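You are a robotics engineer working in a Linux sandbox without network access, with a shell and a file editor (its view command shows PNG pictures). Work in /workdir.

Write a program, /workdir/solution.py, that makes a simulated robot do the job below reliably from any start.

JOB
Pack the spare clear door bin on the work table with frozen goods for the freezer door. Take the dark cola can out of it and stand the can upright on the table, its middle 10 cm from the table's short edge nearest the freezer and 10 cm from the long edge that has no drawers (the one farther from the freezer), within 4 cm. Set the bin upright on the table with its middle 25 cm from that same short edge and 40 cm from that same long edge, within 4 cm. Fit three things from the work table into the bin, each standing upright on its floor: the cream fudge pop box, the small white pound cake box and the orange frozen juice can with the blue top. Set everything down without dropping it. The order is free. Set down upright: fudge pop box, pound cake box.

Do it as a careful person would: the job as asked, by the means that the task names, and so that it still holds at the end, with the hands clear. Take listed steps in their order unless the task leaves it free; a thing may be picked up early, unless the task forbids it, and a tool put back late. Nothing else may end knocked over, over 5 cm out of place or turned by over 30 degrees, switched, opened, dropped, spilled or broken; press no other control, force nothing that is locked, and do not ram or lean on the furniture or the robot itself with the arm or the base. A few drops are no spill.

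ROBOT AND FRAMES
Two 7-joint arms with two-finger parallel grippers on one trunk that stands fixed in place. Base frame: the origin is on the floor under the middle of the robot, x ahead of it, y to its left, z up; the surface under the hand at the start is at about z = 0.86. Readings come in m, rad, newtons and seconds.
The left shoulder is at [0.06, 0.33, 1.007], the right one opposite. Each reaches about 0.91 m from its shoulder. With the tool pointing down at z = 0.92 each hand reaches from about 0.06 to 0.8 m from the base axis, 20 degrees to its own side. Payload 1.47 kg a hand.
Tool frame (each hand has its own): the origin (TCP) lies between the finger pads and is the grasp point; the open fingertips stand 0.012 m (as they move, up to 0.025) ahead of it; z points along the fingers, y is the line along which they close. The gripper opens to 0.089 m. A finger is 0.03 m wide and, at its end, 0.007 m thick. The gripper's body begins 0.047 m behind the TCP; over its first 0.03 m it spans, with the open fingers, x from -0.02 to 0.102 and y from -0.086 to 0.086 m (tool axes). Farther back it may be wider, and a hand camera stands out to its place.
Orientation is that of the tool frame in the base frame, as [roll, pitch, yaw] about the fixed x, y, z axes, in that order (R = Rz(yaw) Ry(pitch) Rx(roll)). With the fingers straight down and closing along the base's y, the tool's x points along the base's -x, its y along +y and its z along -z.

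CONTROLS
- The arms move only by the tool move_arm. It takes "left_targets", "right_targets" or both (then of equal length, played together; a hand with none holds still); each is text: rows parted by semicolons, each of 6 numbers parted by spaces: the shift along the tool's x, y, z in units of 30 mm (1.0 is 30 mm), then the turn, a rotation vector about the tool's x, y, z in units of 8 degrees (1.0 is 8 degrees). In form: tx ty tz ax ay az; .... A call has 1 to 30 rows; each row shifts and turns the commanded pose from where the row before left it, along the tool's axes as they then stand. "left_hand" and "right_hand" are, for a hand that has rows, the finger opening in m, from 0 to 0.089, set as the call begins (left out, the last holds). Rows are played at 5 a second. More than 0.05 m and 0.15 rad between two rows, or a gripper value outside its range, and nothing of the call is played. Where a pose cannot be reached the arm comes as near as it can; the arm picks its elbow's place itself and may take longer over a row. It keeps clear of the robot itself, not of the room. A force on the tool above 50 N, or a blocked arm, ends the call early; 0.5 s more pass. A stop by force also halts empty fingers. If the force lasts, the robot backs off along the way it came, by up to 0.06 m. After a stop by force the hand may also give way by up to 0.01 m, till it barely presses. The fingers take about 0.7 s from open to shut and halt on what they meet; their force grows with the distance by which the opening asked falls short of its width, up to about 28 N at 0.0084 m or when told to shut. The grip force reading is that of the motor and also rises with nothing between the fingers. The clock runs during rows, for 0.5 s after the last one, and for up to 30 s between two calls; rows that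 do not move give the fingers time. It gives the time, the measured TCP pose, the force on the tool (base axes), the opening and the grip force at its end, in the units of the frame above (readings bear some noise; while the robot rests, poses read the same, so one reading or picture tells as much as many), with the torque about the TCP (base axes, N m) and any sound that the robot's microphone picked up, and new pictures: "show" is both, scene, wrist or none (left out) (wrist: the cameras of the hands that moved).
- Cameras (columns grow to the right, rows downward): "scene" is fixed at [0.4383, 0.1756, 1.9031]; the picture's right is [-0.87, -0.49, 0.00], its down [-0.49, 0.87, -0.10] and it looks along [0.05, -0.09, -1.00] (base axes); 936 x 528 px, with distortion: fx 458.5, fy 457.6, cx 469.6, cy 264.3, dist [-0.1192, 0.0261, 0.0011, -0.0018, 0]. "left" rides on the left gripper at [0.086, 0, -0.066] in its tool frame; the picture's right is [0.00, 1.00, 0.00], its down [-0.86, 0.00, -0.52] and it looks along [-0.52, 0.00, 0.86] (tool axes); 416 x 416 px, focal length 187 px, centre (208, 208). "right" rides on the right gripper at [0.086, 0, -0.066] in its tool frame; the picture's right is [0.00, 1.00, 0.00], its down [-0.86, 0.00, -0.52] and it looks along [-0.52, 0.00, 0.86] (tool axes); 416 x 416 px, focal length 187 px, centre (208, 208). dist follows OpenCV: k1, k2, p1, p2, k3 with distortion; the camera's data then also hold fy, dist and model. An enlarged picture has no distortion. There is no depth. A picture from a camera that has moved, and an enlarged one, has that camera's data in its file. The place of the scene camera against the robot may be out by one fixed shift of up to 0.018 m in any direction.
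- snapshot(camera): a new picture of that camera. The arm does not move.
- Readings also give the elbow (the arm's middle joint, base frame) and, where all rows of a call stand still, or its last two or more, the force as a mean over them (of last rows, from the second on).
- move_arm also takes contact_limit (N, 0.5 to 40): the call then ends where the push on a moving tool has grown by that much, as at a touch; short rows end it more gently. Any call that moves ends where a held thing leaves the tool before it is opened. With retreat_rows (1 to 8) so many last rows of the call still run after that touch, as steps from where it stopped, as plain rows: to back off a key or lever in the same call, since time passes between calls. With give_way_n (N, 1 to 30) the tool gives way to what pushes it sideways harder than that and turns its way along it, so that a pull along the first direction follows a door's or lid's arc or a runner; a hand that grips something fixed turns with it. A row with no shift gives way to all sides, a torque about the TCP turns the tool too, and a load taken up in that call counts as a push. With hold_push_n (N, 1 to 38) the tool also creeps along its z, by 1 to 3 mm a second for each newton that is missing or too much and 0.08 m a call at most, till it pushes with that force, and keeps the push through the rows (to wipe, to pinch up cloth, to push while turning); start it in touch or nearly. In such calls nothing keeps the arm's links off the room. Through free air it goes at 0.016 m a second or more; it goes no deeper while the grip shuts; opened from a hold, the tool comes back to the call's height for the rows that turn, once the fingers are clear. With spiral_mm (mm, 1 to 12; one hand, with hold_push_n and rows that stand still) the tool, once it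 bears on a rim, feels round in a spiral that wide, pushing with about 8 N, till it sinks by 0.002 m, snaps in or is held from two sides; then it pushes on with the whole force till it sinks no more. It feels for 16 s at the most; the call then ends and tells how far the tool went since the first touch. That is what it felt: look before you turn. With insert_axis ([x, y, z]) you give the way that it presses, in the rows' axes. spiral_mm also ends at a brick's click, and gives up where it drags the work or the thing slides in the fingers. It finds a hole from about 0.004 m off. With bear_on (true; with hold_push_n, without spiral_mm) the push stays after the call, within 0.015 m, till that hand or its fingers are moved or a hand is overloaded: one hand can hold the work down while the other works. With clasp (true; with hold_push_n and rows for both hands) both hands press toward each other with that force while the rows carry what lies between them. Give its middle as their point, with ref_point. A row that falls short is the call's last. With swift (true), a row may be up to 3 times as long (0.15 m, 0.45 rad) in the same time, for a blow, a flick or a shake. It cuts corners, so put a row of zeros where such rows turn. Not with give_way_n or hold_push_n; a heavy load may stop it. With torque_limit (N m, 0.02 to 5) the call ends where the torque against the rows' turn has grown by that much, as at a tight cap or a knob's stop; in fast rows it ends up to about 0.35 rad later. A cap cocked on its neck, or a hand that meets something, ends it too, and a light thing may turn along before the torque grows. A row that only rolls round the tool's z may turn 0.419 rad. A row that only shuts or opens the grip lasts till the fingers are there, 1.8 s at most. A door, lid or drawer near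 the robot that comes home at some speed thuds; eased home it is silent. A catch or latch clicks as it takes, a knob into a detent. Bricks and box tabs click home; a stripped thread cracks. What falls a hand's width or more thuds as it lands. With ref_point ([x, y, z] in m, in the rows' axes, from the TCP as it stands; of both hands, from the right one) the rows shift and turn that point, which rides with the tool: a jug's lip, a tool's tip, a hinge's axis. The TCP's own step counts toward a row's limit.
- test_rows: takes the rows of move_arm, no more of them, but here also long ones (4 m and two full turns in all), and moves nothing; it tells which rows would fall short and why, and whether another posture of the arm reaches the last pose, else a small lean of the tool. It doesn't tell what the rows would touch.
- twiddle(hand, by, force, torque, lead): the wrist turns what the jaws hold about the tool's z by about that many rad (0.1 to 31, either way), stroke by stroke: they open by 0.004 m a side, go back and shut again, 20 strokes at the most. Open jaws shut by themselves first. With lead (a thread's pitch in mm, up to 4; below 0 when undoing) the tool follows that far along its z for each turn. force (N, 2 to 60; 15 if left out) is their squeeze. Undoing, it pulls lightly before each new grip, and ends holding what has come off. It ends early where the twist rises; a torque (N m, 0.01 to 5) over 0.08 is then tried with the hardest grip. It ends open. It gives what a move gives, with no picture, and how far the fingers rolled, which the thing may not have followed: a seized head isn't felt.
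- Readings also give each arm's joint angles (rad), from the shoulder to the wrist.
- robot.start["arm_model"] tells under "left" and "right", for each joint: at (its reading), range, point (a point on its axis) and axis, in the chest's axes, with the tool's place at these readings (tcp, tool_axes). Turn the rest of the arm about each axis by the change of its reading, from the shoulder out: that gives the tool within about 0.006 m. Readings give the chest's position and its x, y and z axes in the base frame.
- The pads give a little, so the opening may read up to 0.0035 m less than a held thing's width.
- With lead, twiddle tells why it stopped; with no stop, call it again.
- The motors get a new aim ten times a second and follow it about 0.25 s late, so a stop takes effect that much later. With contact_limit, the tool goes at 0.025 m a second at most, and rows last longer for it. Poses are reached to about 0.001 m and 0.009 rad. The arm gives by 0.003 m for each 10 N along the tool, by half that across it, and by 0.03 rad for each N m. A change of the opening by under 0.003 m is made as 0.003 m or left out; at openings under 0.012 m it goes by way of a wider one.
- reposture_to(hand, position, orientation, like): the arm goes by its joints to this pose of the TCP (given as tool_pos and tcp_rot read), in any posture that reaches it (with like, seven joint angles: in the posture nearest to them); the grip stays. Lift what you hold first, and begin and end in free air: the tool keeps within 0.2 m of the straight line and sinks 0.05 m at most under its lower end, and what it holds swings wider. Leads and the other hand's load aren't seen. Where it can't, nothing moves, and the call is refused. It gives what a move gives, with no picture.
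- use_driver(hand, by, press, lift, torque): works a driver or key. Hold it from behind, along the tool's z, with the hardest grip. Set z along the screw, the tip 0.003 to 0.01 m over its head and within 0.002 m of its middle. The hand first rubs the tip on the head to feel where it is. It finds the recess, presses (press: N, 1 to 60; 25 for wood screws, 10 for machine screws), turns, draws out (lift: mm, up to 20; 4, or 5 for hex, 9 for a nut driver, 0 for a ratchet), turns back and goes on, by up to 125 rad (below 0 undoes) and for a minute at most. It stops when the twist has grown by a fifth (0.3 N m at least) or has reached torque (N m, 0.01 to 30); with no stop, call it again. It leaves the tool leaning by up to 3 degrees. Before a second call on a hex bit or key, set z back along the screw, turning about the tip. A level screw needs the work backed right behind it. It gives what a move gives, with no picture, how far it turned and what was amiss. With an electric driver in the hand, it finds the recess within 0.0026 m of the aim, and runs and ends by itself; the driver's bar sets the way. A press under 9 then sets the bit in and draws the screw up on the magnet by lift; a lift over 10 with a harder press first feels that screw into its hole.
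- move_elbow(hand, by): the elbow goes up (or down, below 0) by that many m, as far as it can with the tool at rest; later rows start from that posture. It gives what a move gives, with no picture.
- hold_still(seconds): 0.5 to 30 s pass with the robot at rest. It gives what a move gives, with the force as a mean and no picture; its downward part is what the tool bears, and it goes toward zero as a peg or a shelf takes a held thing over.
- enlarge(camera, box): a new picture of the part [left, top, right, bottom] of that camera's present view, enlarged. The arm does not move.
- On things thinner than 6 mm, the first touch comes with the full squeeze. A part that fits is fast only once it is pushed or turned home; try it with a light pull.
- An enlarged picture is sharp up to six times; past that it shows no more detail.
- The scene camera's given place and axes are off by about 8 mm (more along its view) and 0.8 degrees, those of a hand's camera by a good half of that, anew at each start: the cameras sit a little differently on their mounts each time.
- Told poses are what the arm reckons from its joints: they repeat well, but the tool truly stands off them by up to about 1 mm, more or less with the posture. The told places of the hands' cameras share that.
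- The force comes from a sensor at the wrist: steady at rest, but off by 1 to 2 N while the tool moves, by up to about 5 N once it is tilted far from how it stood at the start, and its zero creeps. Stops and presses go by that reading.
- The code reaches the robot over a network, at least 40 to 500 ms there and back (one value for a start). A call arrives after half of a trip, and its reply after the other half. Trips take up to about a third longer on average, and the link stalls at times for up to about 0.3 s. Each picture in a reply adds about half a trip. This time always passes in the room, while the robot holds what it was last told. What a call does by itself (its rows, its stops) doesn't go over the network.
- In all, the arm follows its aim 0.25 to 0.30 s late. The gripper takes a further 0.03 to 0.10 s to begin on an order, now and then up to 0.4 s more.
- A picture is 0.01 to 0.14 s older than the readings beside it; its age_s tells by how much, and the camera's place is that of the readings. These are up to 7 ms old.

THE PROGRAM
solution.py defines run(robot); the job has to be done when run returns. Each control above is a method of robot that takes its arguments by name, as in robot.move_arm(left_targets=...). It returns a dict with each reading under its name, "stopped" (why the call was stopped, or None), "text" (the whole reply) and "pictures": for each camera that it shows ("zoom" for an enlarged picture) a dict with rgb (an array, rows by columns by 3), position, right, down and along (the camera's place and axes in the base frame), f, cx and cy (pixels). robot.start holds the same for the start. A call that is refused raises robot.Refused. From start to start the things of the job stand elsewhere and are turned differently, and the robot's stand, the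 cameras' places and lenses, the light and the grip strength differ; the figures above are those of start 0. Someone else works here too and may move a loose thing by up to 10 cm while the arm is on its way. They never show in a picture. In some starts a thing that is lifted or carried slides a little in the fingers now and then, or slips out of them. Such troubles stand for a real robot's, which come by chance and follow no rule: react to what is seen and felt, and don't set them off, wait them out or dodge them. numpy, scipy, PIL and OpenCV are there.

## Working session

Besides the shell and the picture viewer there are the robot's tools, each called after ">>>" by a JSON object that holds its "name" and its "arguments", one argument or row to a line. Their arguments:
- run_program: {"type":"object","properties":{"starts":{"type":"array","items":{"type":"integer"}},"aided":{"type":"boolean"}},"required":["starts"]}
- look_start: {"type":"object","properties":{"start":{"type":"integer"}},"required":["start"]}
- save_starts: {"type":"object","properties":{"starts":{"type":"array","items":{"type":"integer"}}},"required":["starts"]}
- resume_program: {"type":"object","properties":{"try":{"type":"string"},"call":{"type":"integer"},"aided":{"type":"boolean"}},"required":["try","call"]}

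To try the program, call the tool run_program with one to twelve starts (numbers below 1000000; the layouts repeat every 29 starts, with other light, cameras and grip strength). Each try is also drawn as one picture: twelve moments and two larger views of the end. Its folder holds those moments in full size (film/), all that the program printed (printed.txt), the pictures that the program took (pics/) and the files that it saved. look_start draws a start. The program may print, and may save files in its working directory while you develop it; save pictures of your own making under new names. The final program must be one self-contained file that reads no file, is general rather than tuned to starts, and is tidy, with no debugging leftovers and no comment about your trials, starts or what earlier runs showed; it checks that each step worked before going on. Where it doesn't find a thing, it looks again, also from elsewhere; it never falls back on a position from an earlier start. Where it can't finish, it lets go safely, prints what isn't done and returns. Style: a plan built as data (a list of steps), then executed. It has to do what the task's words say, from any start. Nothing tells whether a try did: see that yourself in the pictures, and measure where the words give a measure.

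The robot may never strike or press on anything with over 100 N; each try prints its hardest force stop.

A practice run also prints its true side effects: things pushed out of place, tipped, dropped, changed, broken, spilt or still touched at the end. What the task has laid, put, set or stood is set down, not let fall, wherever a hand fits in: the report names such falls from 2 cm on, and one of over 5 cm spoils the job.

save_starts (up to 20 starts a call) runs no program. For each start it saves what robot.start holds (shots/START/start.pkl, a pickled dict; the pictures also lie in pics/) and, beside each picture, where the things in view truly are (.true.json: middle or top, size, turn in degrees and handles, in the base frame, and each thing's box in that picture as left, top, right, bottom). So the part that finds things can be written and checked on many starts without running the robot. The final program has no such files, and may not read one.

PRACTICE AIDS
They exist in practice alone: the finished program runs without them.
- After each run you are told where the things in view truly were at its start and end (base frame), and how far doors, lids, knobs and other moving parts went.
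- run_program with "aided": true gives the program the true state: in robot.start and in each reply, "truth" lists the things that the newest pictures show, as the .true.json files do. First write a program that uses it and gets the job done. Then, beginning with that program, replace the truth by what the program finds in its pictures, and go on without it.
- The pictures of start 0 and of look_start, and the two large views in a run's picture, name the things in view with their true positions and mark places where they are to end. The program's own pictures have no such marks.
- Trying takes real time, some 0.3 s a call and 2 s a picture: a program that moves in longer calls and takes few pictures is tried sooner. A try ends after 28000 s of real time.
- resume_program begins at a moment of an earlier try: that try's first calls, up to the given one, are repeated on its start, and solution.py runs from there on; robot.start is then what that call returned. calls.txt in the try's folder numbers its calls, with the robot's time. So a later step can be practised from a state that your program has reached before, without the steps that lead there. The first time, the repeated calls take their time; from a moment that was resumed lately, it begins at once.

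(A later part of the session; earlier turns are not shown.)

```bash
cd /workdir; cat src/10_head.py src/20_arm.py
```

```text
"""Pack the freezer's spare door bin.

The hand cameras are calibrated on the grain of the table top, the things are
found by fitting their shapes to the pictures, and the steps of PLAN are
carried out one by one, each checked by sight and touch before the next.

A thing's place is a 4 x 4 frame.  A hand's pose is (x, y, z, yaw, tilt): the
fingers close along a level line, turned by yaw, and lean about it by tilt.
"""
from collections import Counter
from contextlib import suppress
from dataclasses import dataclass, field, replace
from functools import lru_cache
from itertools import chain, combinations, cycle, islice, product

import cv2
import numpy as np
from scipy import ndimage
from scipy.optimize import least_squares
from scipy.spatial.transform import Rotation

PI = np.pi
UP = np.array([0.0, 0.0, 1.0])


class Setback(Exception):
    """A step went wrong in a way that a fresh attempt may mend."""


class Loosened(Setback):
    """A move was cut short because the load seemed to leave the fingers."""


class NoWay(Setback):
    """No hand can move a thing as it now lies."""


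# ------------------------------------------------------------------ geometry

def turn(vector):
    """The rotation matrix of a rotation vector."""
    return cv2.Rodrigues(np.array(vector, float))[0]


def frame(position=(0, 0, 0), axes=np.eye(3)):
    result = np.eye(4)
    result[:3, :3], result[:3, 3] = axes, position
    return result


def outward(place, points):
    """Points given in a frame, seen from outside it."""
    return points @ place[:3, :3].T + place[:3, 3]


def inward(place, points):
    """Points seen from within a frame."""
    return (points - place[:3, 3]) @ place[:3, :3]


def wrap(angle, period=2 * PI):
    return (angle + period / 2) % period - period / 2


def heading(vector):
    return np.arctan2(vector[..., 1], vector[..., 0])


def unit(vectors):
    return vectors / np.maximum(np.linalg.norm(vectors, axis=-1, keepdims=True), 1e-9)


def turned(place, vector):
    """A frame, turned where it stands by a rotation vector."""
    return frame(place[:3, 3], turn(vector) @ place[:3, :3])


def levelled(place, up):
    """A frame, turned the least so that a direction in it points straight up."""
    for _ in range(3):
        place = turned(place, np.cross(place[:3, :3] @ up, UP))
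    return place


def lattice(*ranges):
    """All combinations of the values given for each coordinate."""
    return np.stack(np.meshgrid(*ranges, indexing='ij'), -1)


def tool_axes(poses):
    """The tool's axes, as columns, for one hand pose or many."""
    yaw, tilt = poses[..., 3], poses[..., 4]
    cy, sy, ct, st = np.cos(yaw), np.sin(yaw), np.cos(tilt), np.sin(tilt)
    return np.stack([np.stack([-cy * ct, -sy * ct, -st], -1),
                     np.stack([-sy, cy, 0 * yaw], -1),
                     np.stack([cy * st, sy * st, -ct], -1)], -1)


def tool_frame(pose):
    return frame(pose[:3], tool_axes(pose))


def hand_pose(tool):
    """The hand pose nearest to a tool frame."""
    return np.r_[tool[:3, 3], heading(tool[:3, 1]) - PI / 2,
                 np.arctan2(-tool[2, 0], -tool[2, 2])]


def raised(pose, by):
    return pose + np.array([0, 0, by, 0, 0])


def backed(pose, by):
    """A pose drawn back along the fingers."""
    return pose - np.r_[by * tool_axes(pose)[:, 2], 0, 0]


def trace(waypoints, step=0.02, swing=0.12):
    """Poses at short intervals along straight legs."""
    poses = [waypoints[0]]
    for a, b in zip(waypoints, waypoints[1:]):
        count = max(np.linalg.norm((b - a)[:3]) / step, np.linalg.norm((b - a)[3:]) / swing)
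        poses.extend(np.linspace(a, b, int(count) + 2)[1:])
    return np.array(poses)


# ---------------------------------------------------------------------- arms

OPEN = 0.089
RELEASE = 0.009
FINGER_STEP = 0.00305


class Arm:
    """One arm: its readings, its reach and its moves."""

    def __init__(self, robot, side, clearance):
        """clearance tells how far points are from what the forearm has to keep off."""
        self.robot, self.side, self.clearance, self.reply = robot, side, clearance, robot.start
        model = robot.start['arm_model'][side]
        chest = np.array(robot.start['chest position'])
        self.rest_angles, self.limits = np.array(model['at']), np.array(model['range'])
        self.points, self.axes = np.array(model['point']) + chest, unit(np.array(model['axis']))
        self.rest_tool = frame(np.array(model['tcp']) + chest, np.array(model['tool_axes']).T)
        self.shoulder = self.points[0]
        self.sense = np.sign(self.axes[0, 2])
        self.outside = np.sign(self.shoulder[1])
        self.aim = self.tool

    def reading(self, name):
        return np.array(self.reply[f'{self.side}_{name}'], float)

    @property
    def tool(self):
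        axes = Rotation.from_euler('xyz', self.reading('tcp_rot')).as_matrix()
        return frame(self.reading('tool_pos'), axes)

    @property
    def pose(self):
        return self.unwound(hand_pose(self.aim))

    @property
    def opening(self):
        return float(self.reading('gripper_width'))

    def unwound(self, pose):
        """The same pose or poses, with the yaw counted as the last joint can reach it."""
        pose, middle = pose.copy(), heading(pose[..., :3] - self.shoulder) + PI
        pose[..., 3] = middle + wrap(pose[..., 3] - middle)
        return pose

    def chain(self, angles):
        """Tool places and axes, joint points and joint axes for rows of joint angles."""
        axes, shift = np.tile(np.eye(3), (len(angles), 1, 1)), np.zeros((len(angles), 3))
        points, lines = [], []
        for point, line, by in zip(self.points, self.axes, (angles - self.rest_angles).T):
            points.append(axes @ point + shift)
            lines.append(axes @ line)
            axes = axes @ Rotation.from_rotvec(by[:, None] * line).as_matrix()
            shift = points[-1] - axes @ point
        return (axes @ self.rest_tool[:3, 3] + shift, axes @ self.rest_tool[:3, :3],
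                np.stack(points, 1), np.stack(lines, 1))

    def postures(self, poses):
        """Elbow-up joint angles for hand poses, and the room (rad) that each posture has.

        The room ends at the joints' limits, at a straight elbow or wrist, and
        where the forearm comes close to something.
        """
        bearing = heading(poses[:, :3] - self.shoulder)
        angles = np.tile([0, 0, 0, 1.5, 0, 1.4, 0], (len(poses), 1))
        angles[:, 0] = self.sense * bearing
        angles[:, 6] = -self.sense * (poses[:, 3] - bearing - PI)
        wanted = tool_axes(poses)
        for _ in range(25):
            place, axes, points, lines = self.chain(angles)
            twist = Rotation.from_matrix(wanted @ axes.transpose(0, 2, 1)).as_rotvec()
            error = np.concatenate([poses[:, :3] - place, 0.3 * twist], 1)
            if np.abs(error).max() < 2e-4:
                break
            rates = np.concatenate([np.cross(lines, place[:, None] - points), 0.3 * lines], 2)
            rates[:, 2] = 0
            damped = rates.transpose(0, 2, 1) @ rates + 2e-4 * np.eye(6)
            change = (rates @ np.linalg.solve(damped, error[..., None]))[..., 0]
            angles += change / np.maximum(1, np.abs(change).max(1, keepdims=True) / 0.4)
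        forearm = np.linspace(points[:, 3], points[:, 5], 6)
        rooms = [np.minimum(angles - self.limits[:, 0], self.limits[:, 1] - angles).min(1) - 0.15,
                 angles[:, 3] - 0.7, abs(angles[:, 5]) - 0.15, 5 * (self.clearance(forearm).min(0) - 0.115)]
        return angles, np.where(np.abs(error).max(1) < 1e-3, np.min(rooms, 0), -1)

    def reaches(self, waypoints):
        return self.postures(trace(waypoints, 0.06, 0.4))[1].min() > 0

    def strain(self, pose):
        """How awkward a pose is: far out, leaning, or with the wrist wound far round."""
        out = pose[:3] - self.shoulder
        return np.hypot(*out[:2]) + 0.7 * abs(pose[4]) + 0.02 * (pose[3] - heading(out) - PI) ** 2

    def joints(self, pose):
        return self.chain(self.postures(pose[None])[0])[2][0]

    def outline(self, pose):
        """Convex solids round the hand and the forearm in a pose."""
        forearm = np.vstack([joint + ring(0.07, 0) for joint in self.joints(pose)])
        return [outward(tool_frame(pose), gripper_points(OPEN)), forearm]

    def call(self, control, **arguments):
        self.reply = getattr(self.robot, control)(**arguments)
        return self.reply['stopped']

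    def play(self, frames, opening=None, **options):
        """Lead the tool through frames; tell why it was stopped, if it was."""
        if opening is not None:
            options[f'{self.side}_hand'] = float(np.clip(opening, 0, OPEN))
        for first in range(0, len(frames), 30):
            rows = []
            for goal in frames[first:first + 30]:
                move = np.linalg.inv(self.aim) @ goal
                spin = Rotation.from_matrix(move[:3, :3]).as_rotvec(degrees=True)
                rows.append(' '.join(f'{v:.5f}' for v in np.r_[move[:3, 3] / 0.03, spin / 8]))
                self.aim = goal
            stopped = self.call('move_arm', **{f'{self.side}_targets': '; '.join(rows)}, **options)
            if stopped or np.linalg.norm(self.tool[:3, 3] - self.aim[:3, 3]) > 0.008:
                self.aim = self.tool
                return stopped or 'the arm fell short'
        return None

    def glide(self, waypoints, step=0.04, **options):
        """Follow straight legs, easing into and out of each."""
        frames, a = [], self.pose
        for b in waypoints:
            rows = max(np.linalg.norm((b - a)[:3]) / step, np.linalg.norm((b - a)[3:]) / 0.13)
            speed = np.r_[0.4, np.ones(max(0, int(np.ceil(rows - 0.8)))), 0.4]
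            frames += [tool_frame(a + (b - a) * s) for s in np.cumsum(speed) / speed.sum()]
            a = b
        return self.play(frames, **options)

    def go(self, *waypoints, **options):
        """Move through free air, and leave the elbow up."""
        stopped = self.glide(waypoints, **options)
        if np.linalg.norm(self.reading('elbow') - self.joints(self.pose)[3]) > 0.05:
            self.raise_elbow()
        if stopped:
            raise (Loosened if 'left the tool' in stopped else Setback)(f'{self.side} arm: {stopped}')

    def feel_to(self, pose, force, step=0.004):
        """Creep toward a pose; tell whether something stopped the tool."""
        frames = [tool_frame(p) for p in trace([self.pose, pose], step, 0.03)[1:]]
        return self.play(frames, contact_limit=force) is not None

    def set_fingers(self, opening):
        self.play([self.aim], opening)

    def squeeze(self, openings):
        """Shut the fingers step by step, so that they never strike, and give them time to settle."""
        for opening in (*openings, None):
            self.set_fingers(opening)

    def settled_grip_force(self, readings=5):
        forces = []
        for seconds in [2] + readings * [0.5]:
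            self.call('hold_still', seconds=seconds)
            forces.append(self.reading('grip_force'))
        return np.mean(forces)

    def holds(self, width):
        return max(width - 0.02, 0.0012) < self.opening < width + 0.005 and self.reading('grip_force') > 1.5

    def raise_elbow(self):
        self.call('move_elbow', hand=self.side, by=0.2)

    def swing_to(self, pose):
        """Go by the joints into the elbow-up posture of a pose."""
        angles = self.postures(pose[None])[0][0]
        orientation = Rotation.from_matrix(tool_axes(pose)).as_euler('xyz')
        stopped = self.call('reposture_to', hand=self.side, position=pose[:3].tolist(),
                            orientation=orientation.tolist(), like=angles.tolist())
        self.aim = self.tool if stopped else tool_frame(pose)
        if stopped:
            raise Setback(f'{self.side} arm: {stopped}')
```

```bash
cd /workdir; cat src/30_shapes.py; cat src/80_job.py
```

```text
# -------------------------------------------------------------------- shapes

def block(low, high):
    """The corners of an axis-aligned block."""
    return np.array(list(product(*zip(low, high))), float)


def ring(radius, z, count=24):
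    angles = np.arange(count) * 2 * PI / count
    return np.c_[radius * np.cos(angles), radius * np.sin(angles), np.full(count, z)]


def box_distance(points, half):
    beyond = np.abs(points) - half
    return np.linalg.norm(np.maximum(beyond, 0), axis=-1) + np.minimum(beyond.max(-1), 0)


def cut_up(segments, length=0.02):
    """Long segments as several short ones."""
    pieces = []
    for a, b in segments:
        ends = np.linspace(a, b, int(np.linalg.norm(b - a) / length) + 2)
        pieces += zip(ends, ends[1:])
    return np.array(pieces).reshape(-1, 2, 3)


def finger_reach(opening):
    """How far the fingertips stand ahead of the grasp point."""
    return 0.025 - 0.013 * (opening / OPEN) ** 3


def finger_blocks(opening):
    """The fingers and their links as (low, high) blocks in the tool frame."""
    pad, tip, knee = opening / 2, finger_reach(opening), 0.058 + 0.32 * opening
    finger = [((-0.015, pad, tip - 0.012), (0.015, pad + 0.007, tip)),
              ((-0.015, pad, tip - 0.045), (0.015, pad + 0.013, tip - 0.012)),
              ((-0.012, pad, tip - 0.066), (0.012, pad + 0.032, tip - 0.045)),
              ((-0.010, pad + 0.015, tip - 0.095), (0.010, knee, tip - 0.066))]
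    mirrored = [((a[0], -b[1], a[2]), (b[0], -a[1], b[2])) for a, b in finger]
    return finger + mirrored


def block_skin(low, high, pitch):
    """Points all over the surface of a block."""
    counts = np.ceil((np.subtract(high, low)) / pitch).astype(int) + 1
    points = lattice(*map(np.linspace, low, high, counts)).reshape(-1, 3)
    return points[((points == low) | (points == high)).any(1)]


# The gripper's body, its camera with the bracket, and the wrist, in the tool frame.
HAND_BLOCKS = [((-0.025, -0.052, -0.09), (0.025, 0.052, -0.046)), ((0.078, -0.014, -0.1), (0.112, 0.014, -0.063)),
               ((-0.06, -0.018, -0.125), (0.078, 0.018, -0.088)), ((-0.045, -0.05, -0.27), (0.045, 0.05, -0.125))]
HAND_BULK = np.vstack([block_skin(*part, pitch) for part, pitch in zip(HAND_BLOCKS, (0.014, 0.02, 0.025, 0.04))])


@lru_cache
def gripper_points(opening):
    fingers = [block_skin(low, high, 0.012) for low, high in finger_blocks(opening)]
    return np.vstack(fingers + [HAND_BULK])


ALL_YAWS = np.arange(16) * PI / 8
TILTS = np.array([0, 0.2, -0.2, 0.35, -0.35, 0.5, -0.5, 0.65, -0.65, 0.8, -0.8, 0.95, -0.95])
DEPTHS = (0.036, 0.028, 0.019, 0.01, 0.002)
STANDING = np.eye(3)
ON_SIDE = turn([0, PI / 2, 0])
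ON_FACE = turn([0, 0, PI / 2]) @ turn([PI / 2, 0, 0])


@dataclass
class Patch:
    """How a level part of a thing looks from above: a cue, weighted over the part's area."""
    cue: str
    height: float
    region: callable
    weight: float


def oblong(half_x, half_y, middle_x=0.0):
    return lambda x, y: (abs(x - middle_x) < half_x) & (abs(y) < half_y)


def border(half_x, half_y, width=0.012):
    inner, outer = oblong(half_x, half_y), oblong(half_x + width, half_y + width)
    return lambda x, y: outer(x, y) & ~inner(x, y)


def annulus(inner, outer):
    return lambda x, y: (np.hypot(x, y) >= inner) & (np.hypot(x, y) < outer)


@dataclass(eq=False)
class Thing:
    """A solid with its frame at its middle and z toward its top."""
    name: str
    size: tuple
    place: np.ndarray = field(default=None, init=False)
    least_support = 0.45
    near_misses = (0,)  # shifts along y by which its model may settle on the wrong edges
    sure_force = None  # the grip force that holds a soft thing; None if it bears a full squeeze
    symmetry = None  # the turn about z after which it looks the same; None if it is round

    @property
    def half(self):
        return np.array(self.size) / 2

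    @property
    def hull(self):
        return outward(self.place, self.corners)

    @property
    def top(self):
        return self.hull[:, 2].max()

    @property
    def upright(self):
        return self.place[2, 2] > 0.97

    @property
    def resting_side(self):
        return self.side_up(self.place)

    def side_up(self, place):
        """The direction in its frame that will point up when it has settled from a given place."""
        up = place[2, :3]
        if self.symmetry is None and abs(up[2]) < 0.7:
            return unit(up * [1, 1, 0])
        return np.sign(up) * (abs(up) == abs(up).max())

    def rest_height(self, up):
        """How high the frame lies over what the thing rests on, with that direction in it up."""
        return -(self.corners @ up).min()

    def distance(self, points):
        """Signed distance to the surface, for points in the thing's frame."""
        return box_distance(points, self.half)

    def twins(self):
        """The turns that leave its shape as it is."""
        return [turn(angle * UP) for angle in np.arange(0, 2 * PI - 0.01, self.symmetry or PI / 90)]

    def move_to(self, place):
        """Take a new place: of those that look alike, the one that is turned least."""
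        if self.place is not None:
            twins = [place @ frame(axes=twin) for twin in self.twins()]
            place = max(twins, key=lambda twin: (twin * self.place)[:3, :3].sum())
        self.place = place

    def bites(self, width, firmness):
        """The openings to ask, one after the other, of fingers that meet it at a given width."""
        return [max(width + 0.005, 0.013), 0.0]

    def pinched(self, tool, opening):
        """Its shape between the fingers."""
        return self

    def solids(self):
        """Convex parts that together fill the thing where it now is."""
        return [self.hull]

    def grips(self, up):
        """Hand poses from which the thing can be turned that way up, each with the width met and a cost."""
        toward = unit(UP + self.place[:3, :3] @ up)
        top = (self.hull @ toward).max() - self.place[:3, 3] @ toward
        for (yaw, width, cost), tilt in product(self.pinches(), TILTS):
            poses = [np.r_[self.place[:3, 3] + max(top - depth, 0) * toward, yaw, tilt] for depth in DEPTHS]
            for pose, depth in zip(poses, DEPTHS):
                bulk = inward(self.place, outward(tool_frame(pose), HAND_BULK))
                if self.distance(bulk).min() > 0.009:
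                    yield pose, width, cost + 20 * max(0.028 - depth, 0) + 3 * abs(depth - 0.028)

    def edges(self, view, place):
        """The outline and the borders of the faces in sight, as short segments."""
        eye = inward(place, view.position)
        pixels = view.project(outward(place, self.corners)).astype(np.float32)
        loops = [cv2.convexHull(pixels, returnPoints=False)[:, 0]]
        loops += [face for face, normal in self.faces
                  if unit(eye - self.corners[face].mean(0)) @ normal > 0.15]
        pairs = {tuple(sorted(pair)) for loop in loops for pair in zip(loop, np.roll(loop, 1))}
        return cut_up(self.corners[np.array(sorted(pairs))]), None


class Carton(Thing):
    symmetry = PI

    def __init__(self, name, size, give, sure_force):
        """give: the share of its width by which a gentle grip squeezes it."""
        super().__init__(name, size)
        self.give, self.sure_force = give, sure_force
        self.corners = block(-self.half, self.half)
        loops = ([0, 1, 3, 2], [4, 5, 7, 6], [0, 1, 5, 4], [2, 3, 7, 6], [0, 2, 6, 4], [1, 3, 7, 5])
        self.faces = [(loop, unit(self.corners[loop].mean(0))) for loop in loops]
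        self.skin = block_skin(-self.half, self.half, 0.018)

    def twins(self):
        return [STANDING] + [turn(PI * axis) for axis in np.eye(3)]

    def bites(self, width, firmness):
        return np.arange(width * (1 - self.give * firmness) - 0.001, width + 0.004, FINGER_STEP)[::-1]

    def pinched(self, tool, opening):
        size = np.array(self.size)
        size[np.abs(tool[:3, 1] @ self.place[:3, :3]).argmax()] = opening + 0.0005
        return Carton(self.name, size, self.give, self.sure_force)

    def pinches(self):
        """The yaws at which the fingers can close on two faces, each with the width met and a cost.

        A soft thing is safer between the faces that are farther apart.
        """
        for axis, width in zip(self.place[:3, :2].T, self.size):
            if abs(axis[2]) < 0.3 and width < OPEN - 0.01:
                yield from ((heading(axis) + side * PI / 2, width, 0.5 * self.give / width) for side in (1, -1))

    def looks(self):
        """For each way of resting: the axes, the span of yaws that differ, and the patches."""
        for axes in (STANDING, ON_SIDE, ON_FACE):
            x, y, z = np.abs(axes) @ self.half
            yield axes, PI, [Patch('pale', 2 * z, oblong(x, y), 0.5),
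                             Patch('pale', 2 * z, border(x, y), -0.5)]


class Can(Thing):
    def __init__(self, name, profile, standing, lying):
        """profile: (radius, height) from the foot up; standing and lying: its patches."""
        radii, heights = np.array(profile).T
        super().__init__(name, (2 * radii.max(), 2 * radii.max(), heights[-1]))
        self.standing, self.lying = standing, lying
        self.corners = np.vstack([ring(r, z - self.half[2]) for r, z in profile])
        index = np.arange(len(self.corners)).reshape(len(profile), -1)
        self.faces = [(index[0], -UP), (index[-1], UP)]
        self.skin = np.vstack([ring(self.half[0], z * self.half[2]) for z in np.linspace(-1, 1, 6)])

    def pinches(self):
        yaws = ALL_YAWS if self.upright else heading(self.place[:3, 2]) + np.array([0, PI])
        return [(yaw, self.size[0], 0.0) for yaw in yaws]

    def looks(self):
        yield STANDING, 0.05, self.standing
        yield ON_SIDE, 2 * PI, self.lying

    def distance(self, points):
        flat = np.stack([np.linalg.norm(points[..., :2], axis=-1), points[..., 2]], -1)
        return box_distance(flat, self.half[1:])


class Bin(Thing):
    """The door bin.  Its frame lies under the middle of its floor, x toward the lipped front."""
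    FLOOR, BACK_HEIGHT, FRONT_HEIGHT, WALL = 0.003, 0.096, 0.072, 0.0025
    INNER_WALLS = (-0.064, 0.059)
    least_support = 0.3
    near_misses = (0, 0.013, -0.013, 0.026, -0.026)
    symmetry = 2 * PI
    # Half of the wall, from the back round to the front: foot (x, y), rim (x, y, z), lip width.
    HALF_WALL = np.array([(-60.5, 0, -64.3, 0, 96, 0), (-60.5, 102, -64.3, 102, 96, 0),
                          (-57.8, 108, -60.8, 111, 96, 0), (-51, 110.5, -52, 114.5, 96, 0),
                          (-38, 110.5, -38, 114.5, 96, 0), (-10, 110.5, -10, 114, 73, 0),
                          (11, 125.5, 10, 129, 72, 0), (12, 125.5, 11, 129, 72, 16),
                          (40, 125.5, 40, 129, 72, 16), (52, 120.5, 54, 123, 72, 13),
                          (56.5, 109, 59, 109, 72, 9.5), (56.5, 0, 59, 0, 72, 9.5)]) / 1000

    def __init__(self, name):
        super().__init__(name, (0.138, 0.296, 0.096))
        wall = np.vstack([self.HALF_WALL, self.HALF_WALL[-2::-1] * [1, -1, 1, -1, 1, 1]])
        self.foot = np.c_[wall[:, :2], np.full(len(wall), self.FLOOR)]
        steps = unit(np.diff(self.foot, axis=0))
        along = unit(np.vstack([steps[-1:] + steps[:1], steps[:-1] + steps[1:], steps[-1:] + steps[:1]]))
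        out, rim = np.cross(UP, along), wall[:, 2:5]
        self.lines = np.stack([self.foot, self.foot + self.WALL * out - self.FLOOR * UP,
                               rim, rim + (self.WALL + wall[:, 5:]) * out], 1)
        self.pieces = np.stack([cut for a, b in zip(self.lines, self.lines[1:])
                                for ends in [np.linspace(a, b, int(np.linalg.norm(b[0] - a[0]) / 0.02) + 2)]
                                for cut in zip(ends, ends[1:])])
        self.pieces = self.pieces[np.linalg.norm(self.pieces[:, 0, 0] - self.pieces[:, 1, 0], axis=1) > 0.005]
        self.corners = self.lines.reshape(-1, 3)
        floor = lattice(np.linspace(-0.03, 0.03, 3), np.linspace(-0.08, 0.08, 5), [0])
        self.skin = np.vstack([self.pieces[:, 0, 1::2].reshape(-1, 3), floor.reshape(-1, 3)])

    def rest_height(self, up):
        return 0.0

    def offset(self, x, y):
        """How far places lie outside the floor's outline."""
        half = self.HALF_WALL[:, :2]
        point = np.stack([x, abs(y)], -1)[..., None, :] - half[:-1]
        leg = np.diff(half, axis=0)
        share = np.clip((point * leg).sum(-1) / (leg * leg).sum(-1), 0, 1)
        gap = np.linalg.norm(point - share[..., None] * leg, axis=-1).min(-1)
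        within = (x > half[0, 0]) & (x < half[-1, 0]) & (abs(y) < np.interp(x, *half[1:-1].T))
        return np.where(within, -gap, gap)

    def looks(self):
        def band(low, high, back=-1.0, front=1.0):
            return lambda x, y: (self.offset(x, y) > low) & (self.offset(x, y) < high) & (x > back) & (x < front)

        yield STANDING, 2 * PI, [Patch('ridge', 0.004, band(-0.002, 0.004), 0.35),
                                 Patch('ridge', 0.04, band(-0.001, 0.005), 0.1),
                                 Patch('ridge', 0.04, band(0.025, 0.04), -0.15),
                                 Patch('ridge', 0.072, band(0.002, 0.015, back=0.012), 0.3),
                                 Patch('ridge', 0.094, band(0.001, 0.007, front=-0.035), 0.25),
                                 Patch('ridge', 0.094, band(0.011, 0.02, front=-0.035), -0.1)]

    def distance(self, points):
        """Distance to the walls, as seen from above."""
        offset = self.offset(points[..., 0], points[..., 1])
        return np.maximum(0.003 - offset, offset - 0.022)

    def solids(self):
        return outward(self.place, self.pieces[:, :, 2:].reshape(-1, 4, 3))

    def grips(self, up):
        """Pinches near the middle of the back wall, which has no lip."""
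        for along, depth, side, tilt in product((0, 0.005, 0.01), (0.012, 0.002), (1, -1), TILTS[:5]):
            point = outward(self.place, np.array([self.INNER_WALLS[0] - self.WALL / 2, along, self.BACK_HEIGHT - depth]))
            yield np.r_[point, heading(self.place[:3, 0]) + side * PI / 2, tilt], self.WALL, 5 * (along - depth)

    def edges(self, view, place):
        """Both borders of each piece of wall as it is seen, and the side on which the wall lies."""
        pixels = view.project(outward(place, self.pieces))
        along = unit(pixels[:, 1, 0] - pixels[:, 0, 0])
        across = (pixels.mean(1) * np.c_[-along[:, 1], along[:, 0]][:, None]).sum(-1)
        index = np.arange(len(across))
        segments = [self.pieces[index, :, pick] for pick in (across.argmin(1), across.argmax(1))]
        return np.concatenate(segments), np.repeat([1, -1], len(index))


def make_things():
    return {
        'bin': Bin('door bin'),
        'juice': Can('frozen juice can', [(0.031, 0), (0.032, 0.095), (0.032, 0.111)],
                     [Patch('blue', 0.111, annulus(0, 0.032), 0.6),
                      Patch('blue', 0.111, annulus(0.034, 0.046), -0.4)],
                     [Patch('blue', 0.055, oblong(0.007, 0.024, 0.048), 0.5),
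                      Patch('blue', 0.055, oblong(0.012, 0.024, 0.026), -0.15),
                      Patch('pale', 0.058, oblong(0.028, 0.02, -0.027), 0.3),
                      Patch('bare', 0.031, border(0.058, 0.035), 0.1)]),
        'cola': Can('cola can', [(0.026, 0), (0.0325, 0.008), (0.0325, 0.095), (0.0275, 0.115)],
                    [Patch('metal', 0.113, annulus(0, 0.025), 0.5),
                     Patch('brown', 0.104, annulus(0.028, 0.034), 0.3),
                     Patch('metal', 0.113, annulus(0.03, 0.04), -0.25)],
                    [Patch('brown', 0.058, oblong(0.008, 0.022, 0.044), 0.3),
                     Patch('brown', 0.06, oblong(0.055, 0.024), 0.4),
                     Patch('bare', 0.033, border(0.06, 0.037), 0.3)]),
        'fudge': Carton('fudge pop box', (0.19, 0.05, 0.125), give=0.075, sure_force=5.5),
        'cake': Carton('pound cake box', (0.075, 0.05, 0.125), give=0.131, sure_force=2.7),
    }



# ----------------------------------------------------------------------- job

@dataclass
class OnTable:
    """Stand a thing at given distances from the table's near short edge and from its drawerless long edge."""
    key: str
    distances: tuple
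    gap = 0.008
    wording = 'stand the {} at its place on the table'

    def goals(self, bench):
        thing, yaw = bench.things[self.key], None
        if thing.symmetry:
            yaw = heading(bench.corner[:3, 0]) + PI * (thing.place[:3, 0] @ bench.corner[:3, 0] < 0)
        return [Goal(outward(bench.corner, np.array([*self.distances, 0])), yaw)]

    def done(self, bench, slack):
        thing = bench.things[self.key]
        off = np.linalg.norm((thing.place[:3, 3] - self.goals(bench)[0].foot)[:2])
        return thing.upright and off < (0.028 if bench.riders(thing) else 0.02)


@dataclass
class InBin:
    """Stand a thing on the bin's floor, its long side along the bin.

    along: its place along the bin.  share: how much of the free depth before
    the back wall, or before the things named in behind, it leaves at its back.
    play: how far it may end toward the front, and toward the middle.
    """
    key: str
    along: tuple
    share: float
    play: tuple
    lead: float
    lead_height: float = 0.015
    behind: tuple = ()
    gap = 0.0
    wording = 'stand the {} in the bin'

    def across(self, bench):
        back, front = Bin.INNER_WALLS
        for thing in (bench.things[key] for key in self.behind):
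            if thing.place is not None and bench.in_bin(thing.place[:3, 3]):
                back = max(back, inward(bench.bin.place, thing.hull)[:, 0].max())
        depth = bench.things[self.key].size[1]
        return back + depth / 2 + self.share * (front - back - depth)

    def goals(self, bench):
        place = bench.bin.place
        yaw = heading(place[:3, 1]) if bench.things[self.key].symmetry else None
        return [Goal(outward(place, np.array([self.across(bench), along, Bin.FLOOR])), yaw,
                     lead=self.lead * place[:3, 0], lead_height=self.lead_height, most_tilt=0.45)
                for along in self.along]

    def done(self, bench, slack):
        thing = bench.things[self.key]
        x, y, _ = inward(bench.bin.place, thing.place[:3, 3])
        off = np.array([x - self.across(bench), (self.along[0] - y) * np.sign(self.along[0])])
        return thing.upright and bench.in_bin(thing.place[:3, 3]) and (slack or (off < self.play).all())


# The can and the cake go along the back wall, with room for a finger between them; the long box fills the front.
PLAN = [OnTable('cola', (0.10, 0.10)),
        OnTable('bin', (0.25, 0.40)),
        InBin('juice', along=(0.058,), share=-0.025, play=(0.0075, 0.012), lead=0.018),
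        InBin('cake', along=(-0.054,), share=0.07, play=(0.011, 0.01), lead=0.012),
        InBin('fudge', along=(0.004, 0.008, 0, 0.012, -0.004), share=0.5, play=(0.03, 0.04), lead=0.005,
              lead_height=0.085, behind=('juice', 'cake'))]


MOST_MOVES = 20
MOST_SETBACKS = 5


def steps_left(bench):
    """The steps that are not done.  Once the last thing is in the bin, the places in it no longer matter."""
    def done(step, slack):
        return all(thing.place is not None for thing in (bench.things[step.key], bench.bin)) and step.done(bench, slack)
    return [step for step in PLAN if not done(step, done(PLAN[-1], True))]


def carry_out(step, worker):
    """Make one move toward a step: clear its goal, or move its thing, or else make room beside that."""
    bench = worker.bench
    thing = bench.things[step.key]
    if thing.place is None or bench.bin.place is None:
        worker.take_stock()
    if thing.place is None or bench.bin.place is None:
        raise Setback(f'the {(thing if thing.place is None else bench.bin).name} was not found')
    worker.reserved = [outward(each.goals(bench)[0].place(other), other.corners) for each in PLAN
                       for other in [bench.things[each.key]] if other.place is not None]
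    for other, gap in bench.gaps(thing, step.goals(bench)[0].place(thing)).items():
        if gap < step.gap and other not in (bench.bin, *bench.riders(thing)):
            worker.bring(other, list)
            return
    try:
        worker.bring(thing, lambda: step.goals(bench))
    except NoWay:
        gaps = {other: gap for other, gap in bench.gaps(thing, thing.place).items()
                if gap < 0.08 and (thing is bench.bin or not bench.in_bin(other.place[:3, 3]))}
        if not gaps:
            raise
        worker.bring(min(gaps, key=gaps.get), list)


def execute(worker):
    """Work at the first open step, until an inspection finds none left or a step keeps failing."""
    setbacks = Counter()
    for _ in range(MOST_MOVES):
        left = steps_left(worker.bench)
        try:
            if left:
                carry_out(left[0], worker)
            else:
                worker.inspect()
                if not steps_left(worker.bench):
                    return
        except Exception as setback:  # a refused call or a baffling picture also merits a fresh attempt
            print(f'Setback: {setback}')
            setbacks.update(step.key for step in left[:1])
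            if MOST_SETBACKS in setbacks.values():
                return


def run(robot):
    worker = Worker(robot)
    execute(worker)
    with suppress(Setback, robot.Refused):
        for arm in worker.arms if worker.bench.ground is not None else ():
            worker.rest(arm)
    for step in steps_left(worker.bench):
        print(f'Not done: {step.wording.format(worker.bench.things[step.key].name)}')
```

```bash
cd /workdir; cat dev/hook.py dev/hook2.py; ls runs/047_start53; sed -n 112,225p runs/047_start53/calls.txt | cut -c1-330
```

```text
# ---- development hooks
import pickle, traceback, time as _time
np.set_printoptions(suppress=True, linewidth=200, precision=1)
_N={'juice':'frozen juice can','cola':'drink can','fudge':'fudge pop box','cake':'pound cake box','bin':'door bin'}
_L=[]; _T={}; _S={'n':0,'t':0,'w':None}; _V=[]
def _log(*a):
    open('log.txt','a').write('%3d %5.1f '%(_S['n'],_S['t'])+' '.join(str(x) for x in a)+'\n')
def _err(thing,place=None):
    place=thing.place if place is None else place
    key=[k for k,t in _S['w'].bench.things.items() if t is thing][0]
    if _N[key] not in _T or place is None: return '-'
    t=_T[_N[key]]; p=outward(place,np.array([0.002,0,0.048])) if key=='bin' else place[:3,3]
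    dy=0
    if key=='bin': dy=wrap(heading(place[:3,0])+PI/2-np.radians(t['yaw']))
    elif key in('fudge','cake') and not t['tilt']: dy=wrap(heading(place[:3,0])-np.radians(t['yaw']),PI)
    return 'err %s tilt %.0f/%s'%(np.r_[(p-t['centre'])*1000,np.degrees(dy)],np.degrees(np.arccos(min(1,place[2,2]))),t['tilt'])
class _Proxy:
    def __init__(s,r):
        s._r=r; s.start=r.start; s.Refused=r.Refused
        for t in r.start.get('truth',[]): _T[t['name']]=t
    def __getattr__(s,n):
        f=getattr(s._r,n)
        def g(**k):
            r=f(**k); _S['n']+=1; _S['t']=r.get('t',_S['t'])
            if 'left_elbow' in r: open('joints.txt','a').write('%d %s '%(_S['n'],n)+' | '.join(str(np.round(np.r_[r[a+'_tool_pos'],r[a+'_elbow'],r[a+'_joint angles']],2).tolist()) for a in ('left','right'))+'\n')
            for t in r.get('truth',[]) or []:
                o=_T.get(t['name'])
                if o and 'centre' in t and np.abs(np.subtract(o['centre'],t['centre'])[:2]).max()>0.004 and t.get('foot_top_z',[0])[0]<0.865: _log('   TRUTH',t['name'],o['centre'],o['yaw'],'->',t['centre'],t['yaw'],'tilt',t['tilt'])
                _T[t['name']]=t
            snd=[l for l in r.get('text','').split('\n') if 'sound' in l.lower() or 'hear' in l.lower()]
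            if (r.get('stopped') and 'as much as was asked' not in r['stopped']) or snd: _log('   STOP',n,(r.get('stopped') or '')[:90],snd)
            return r
        return g
def _wrap(cls,name,after=None,before=None):
    f=getattr(cls,name)
    def g(self,*a,**k):
        if before: before(self,*a,**k)
        t0=_time.process_time()
        try: r=f(self,*a,**k)
        except Setback as e:
            if not getattr(e,'seen',0): _log('SETBACK in',name,e); e.seen=1
            raise
        _S['dt']=_time.process_time()-t0
        if after: after(self,r,*a,**k)
        return r
    setattr(cls,name,g)
_fit=fit
def fit(*a,**k):
    r=_fit(*a,**k); _S.setdefault('fits',[]).append('%.2f/%d'%r[1:]); return r
def _fits():
    f=_S.pop('fits',[]); return ' '.join(sorted(f,reverse=True)[:4])
def _keep(tag,th,views,**k):
    _V.append(dict(n=_S['n'],tag=tag,name=th.name,views=[v.raw for v in views],truth=dict(_T),places={k:t.place for k,t in _S['w'].bench.things.items()},**k))
_vi=View.__init__
def _vinit(self,picture,tool,opening,mount,*a,**k):
    _vi(self,picture,tool,opening,mount,*a,**k); self.raw=[picture,tool,opening,mount]
_sm=View.set_mount
def _setm(self,m):
    _sm(self,m)
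    if hasattr(self,'raw'): self.raw[3]=m
View.__init__=_vinit; View.set_mount=_setm
_run=run
def run(robot):
    _wi=Worker.__init__
    def wi(self,r): _wi(self,r); _S['w']=self
    Worker.__init__=wi
    try: _run(_Proxy(robot))
    except Exception: _log(traceback.format_exc()); print(traceback.format_exc()[-600:])
    finally: pickle.dump(_V,open('views.pkl','wb'))
_wrap(Bench,'locate',lambda s,r,th,v,**k:_log('locate',th.name,r,_err(th),_fits(),'%.1fs'%_S['dt']),lambda s,th,v,**k:_keep('locate',th,v,kw=k))
_wrap(Bench,'refit',lambda s,r,th,v:_log('refit',th.name,r,_err(th),_fits()),lambda s,th,v:_keep('refit',th,v))
_wrap(Bench,'tell_top',lambda s,r,th,v:isinstance(th,Carton) and not th.upright and _log('top',th.name,th.place[:3,2],print_on_end(th,v,1,s.opaque(th)),print_on_end(th,v,-1,s.opaque(th))))
_wrap(Worker,'choose',lambda s,r,th,g,hold=None:_log('plan' if hold else 'PLAN',th.name,r.hold.arm.side,np.round(r.hold.grip,3).tolist(),'w',r.hold.width,'to',np.round(r.landing,3).tolist(),'GOAL' if any(r.goal is x for x in g) else 'spot','%.1fs'%_S['dt']))
_lt=Worker.look_twice
def _lt2(s,*a): _S['v']=_lt(s,*a); return _S['v']
Worker.look_twice=_lt2
def _load(s,r,th,hold,into):
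    _keep('load',th,_S['v'],held=_S['held'],tool=hold.arm.tool)
    _log('load',th.name,'slid',(hold.held-_S['held'])[:3,3]*1000,'%.0f deg'%np.degrees(Rotation.from_matrix(hold.held[:3,:3]@_S['held'][:3,:3].T).as_rotvec()[1]),_err(th),_S.pop('lf',''),_fits(),'w %.4f %.1fN'%(hold.arm.opening,hold.arm.reading('grip_force')))
_wrap(Worker,'look_at_load',_load,lambda s,th,hold,into:_S.update(held=hold.held))
_wrap(Arm,'feel_to',lambda s,r,p,*a,**k:r and _log('   touch',(s.tool[:3,3]-p[:3])*1000,s.reading('ft_force')))
_wrap(Arm,'squeeze',lambda s,r,w:w[-1] and _log('   squeezed',s.opening,s.reading('grip_force')))
for _n in ('bring','take','deliver','travel','let_go','take_stock'): _wrap(Worker,_n)
_wrap(Arm,'settled_grip_force',lambda s,r:_S.update(F=r))
_wrap(Worker,'test_hold',lambda s,r,th,h:_log('   TEST',th.name,'%.1fN slid %.0f lack %.2f'%(_S['F'],(h.arm.tool[2,3]-h.grip[2])*1000,r)))
_wrap(Bench,'notice_moves',lambda s,r,v:_fits(),lambda s,v:_keep('notice',s.bin,v))
calls.txt
film
film.png
joints.txt
log.txt
pics
printed.txt
solution.py
views.pkl
112 191.7 s snapshot
113 191.9 s snapshot
114 192.1 s snapshot
115 192.3 s enlarge
116 194.0 s move_arm
117 198.7 s move_arm
118 199.7 s move_arm
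119 201.2 s move_arm
120 202.3 s move_arm
121 203.4 s move_arm
122 205.3 s move_arm
123 206.2 s move_arm
124 207.1 s move_arm
125 209.7 s hold_still
126 210.8 s hold_still
127 211.9 s hold_still
128 213.0 s hold_still
129 214.1 s hold_still
130 215.2 s hold_still
131 217.7 s move_arm
132 218.8 s move_arm
133 219.6 s move_arm
134 220.7 s move_arm
135 221.5 s move_arm
136 222.9 s move_arm
137 224.0 s move_arm
138 225.5 s move_arm
139 227.2 s move_arm
140 228.1 s move_arm
141 229.1 s move_arm
142 231.7 s hold_still
143 232.8 s hold_still
144 233.9 s hold_still
145 235.1 s hold_still
146 236.2 s hold_still
147 237.3 s hold_still
148 239.5 s move_arm
149 240.6 s move_arm
150 241.5 s move_arm
151 242.5 s move_arm
152 243.9 s move_arm
153 245.3 s move_arm
154 246.4 s move_arm
155 248.8 s move_arm
156 252.0 s move_arm
157 253.1 s move_arm
158 254.2 s move_arm
159 256.8 s hold_still
160 257.9 s hold_still
161 259.1 s hold_still
162 260.2 s hold_still
163 261.3 s hold_still
164 262.4 s hold_still
165 263.4 s move_arm
166 264.7 s move_arm
167 266.1 s move_arm
168 267.2 s move_arm
169 268.0 s move_arm
170 269.4 s move_arm
171 271.1 s move_arm
172 272.6 s move_arm
173 273.9 s move_arm
174 274.8 s move_arm
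175 275.9 s move_arm
176 278.6 s hold_still
177 279.7 s hold_still
178 280.8 s hold_still
179 281.9 s hold_still
180 283.0 s hold_still
181 284.1 s hold_still
182 285.1 s move_arm
183 286.1 s move_arm
184 287.6 s move_arm
185 288.6 s move_arm
186 289.5 s move_arm
187 290.9 s move_arm
188 292.5 s move_arm
189 293.9 s move_arm
190 295.4 s move_arm
191 296.3 s move_arm
192 297.7 s move_arm
193 299.6 s move_arm
194 302.2 s hold_still
195 303.3 s hold_still
196 304.6 s hold_still
197 305.7 s hold_still
198 306.8 s hold_still
199 307.9 s hold_still
200 309.0 s move_arm
201 310.0 s move_arm
202 311.5 s move_arm
203 312.5 s move_arm
204 313.9 s move_arm
205 315.4 s move_arm
206 316.8 s move_arm
207 317.6 s move_arm
208 319.2 s move_arm
209 320.6 s move_arm
210 322.0 s move_arm
211 322.9 s move_arm
212 325.5 s hold_still
213 326.6 s hold_still
214 327.7 s hold_still
215 328.8 s hold_still
216 329.9 s hold_still
217 331.0 s hold_still
218 332.1 s move_arm
219 333.6 s move_arm
220 339.1 s move_arm
221 339.2 s snapshot
222 339.4 s enlarge
223 340.7 s move_arm
224 347.1 s move_arm
225 350.6 s move_arm
```

```bash
cd /workdir; ls dev; cat build.sh; for f in runs/04[3-7]*/log.txt; do n=$(grep -c 'left the tool' $f); echo "$f stops=$n $(grep 'TEST pound' $f | awk '{printf "%s/%s ", $7,$9}')"; done
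```

```text
base.py
binsearch.py
cands.py
dist.py
e1.py
e2.py
e3.py
e4.py
e5.py
e6.py
e7.py
geo.py
hook.py
hook2.py
kin.py
load.py
loads.py
loads2.py
mkx.sh
odd.py
rank.py
show.py
sub.py
t_pull.py
t_slip.py
util.py
view.py
x1.py
x2.py
x3.py
x4.py
x5.py
x6.py
x7.py
#!/bin/sh
cd /workdir
if [ "$1" = dev ]; then cat src/*.py dev/hook.py dev/hook2.py > solution.py; else cat src/*.py > solution.py; fi
python -c "import ast;ast.parse(open('solution.py').read())" && wc -l solution.py
runs/043_start18/log.txt stops=2 2.5N/1 3.1N/1 
runs/043_start19/log.txt stops=0 2.6N/1 3.3N/1 
runs/043_start20/log.txt stops=0 3.1N/1 
runs/043_start21/log.txt stops=0 3.2N/1 
runs/043_start23/log.txt stops=1 2.4N/6 3.2N/1 
runs/043_start24/log.txt stops=1 1.7N/11 3.2N/1 
runs/043_start25/log.txt stops=2 2.0N/0 3.1N/2 
runs/043_start26/log.txt stops=0 3.0N/0 
runs/043_start27/log.txt stops=3 2.7N/3 2.9N/-1 
runs/043_start28/log.txt stops=1 2.7N/-1 3.2N/1 
runs/044_start29/log.txt stops=0 2.6N/2 2.6N/-0 3.4N/1 
runs/044_start30/log.txt stops=0 2.2N/2 3.3N/1 
runs/044_start33/log.txt stops=3 2.9N/-1 2.2N/10 2.8N/2 3.2N/1 
runs/045_start31/log.txt stops=0 2.6N/1 3.3N/-0 
runs/045_start32/log.txt stops=0 2.4N/2 3.6N/1 
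runs/045_start34/log.txt stops=1 2.9N/1 2.5N/1 3.0N/1 
runs/045_start35/log.txt stops=0 2.8N/-1 2.7N/2 
runs/045_start36/log.txt stops=0 3.2N/2 
runs/045_start37/log.txt stops=0 3.0N/0 2.7N/1 2.9N/1 
runs/045_start38/log.txt stops=0 2.8N/-0 
runs/045_start39/log.txt stops=0 2.8N/3 
runs/045_start40/log.txt stops=0 2.4N/2 3.1N/1 
runs/045_start41/log.txt stops=0 2.4N/-1 3.2N/1 
runs/045_start42/log.txt stops=0 2.7N/3 3.0N/1 
runs/045_start43/log.txt stops=1 2.9N/2 
runs/046_start44/log.txt stops=1 3.0N/0 2.7N/1 
runs/046_start45/log.txt stops=1 2.5N/-1 2.9N/1 
runs/046_start46/log.txt stops=0 3.1N/2 
runs/046_start47/log.txt stops=5 1.7N/-1 2.9N/0 1.8N/12 2.5N/1 3.4N/0 
runs/046_start48/log.txt stops=1 2.7N/1 3.6N/1 
runs/046_start49/log.txt stops=8 2.9N/1 3.5N/6 2.2N/8 2.8N/1 2.0N/-1 2.1N/-0 3.5N/-0 
runs/047_start50/log.txt stops=3 3.2N/2 
runs/047_start51/log.txt stops=0 2.7N/1 3.3N/1 
runs/047_start52/log.txt stops=0 2.2N/2 3.2N/1 
runs/047_start53/log.txt stops=20 2.3N/-0 2.7N/0 4.1N/13 2.9N/13 2.4N/15 3.3N/11 1.3N/12 1.6N/12 2.6N/1 2.4N/1 
runs/047_start54/log.txt stops=1 2.8N/0 
runs/047_start55/log.txt stops=0 2.7N/1 
runs/047_start56/log.txt stops=1 3.5N/2 
runs/047_start57/log.txt stops=0 3.3N/0 
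runs/047_start59/log.txt stops=1 2.6N/2 3.2N/1 
runs/047_start62/log.txt stops=6 2.4N/11 3.1N/1 2.2N/7 2.4N/7 3.1N/10 3.6N/0 3.1N/2 
runs/047_start64/log.txt stops=9 2.4N/1 3.0N/-1 3.0N/12 3.2N/12 3.1N/14 2.8N/-0 
runs/047_start78/log.txt stops=1 2.7N/1 3.3N/1 
```

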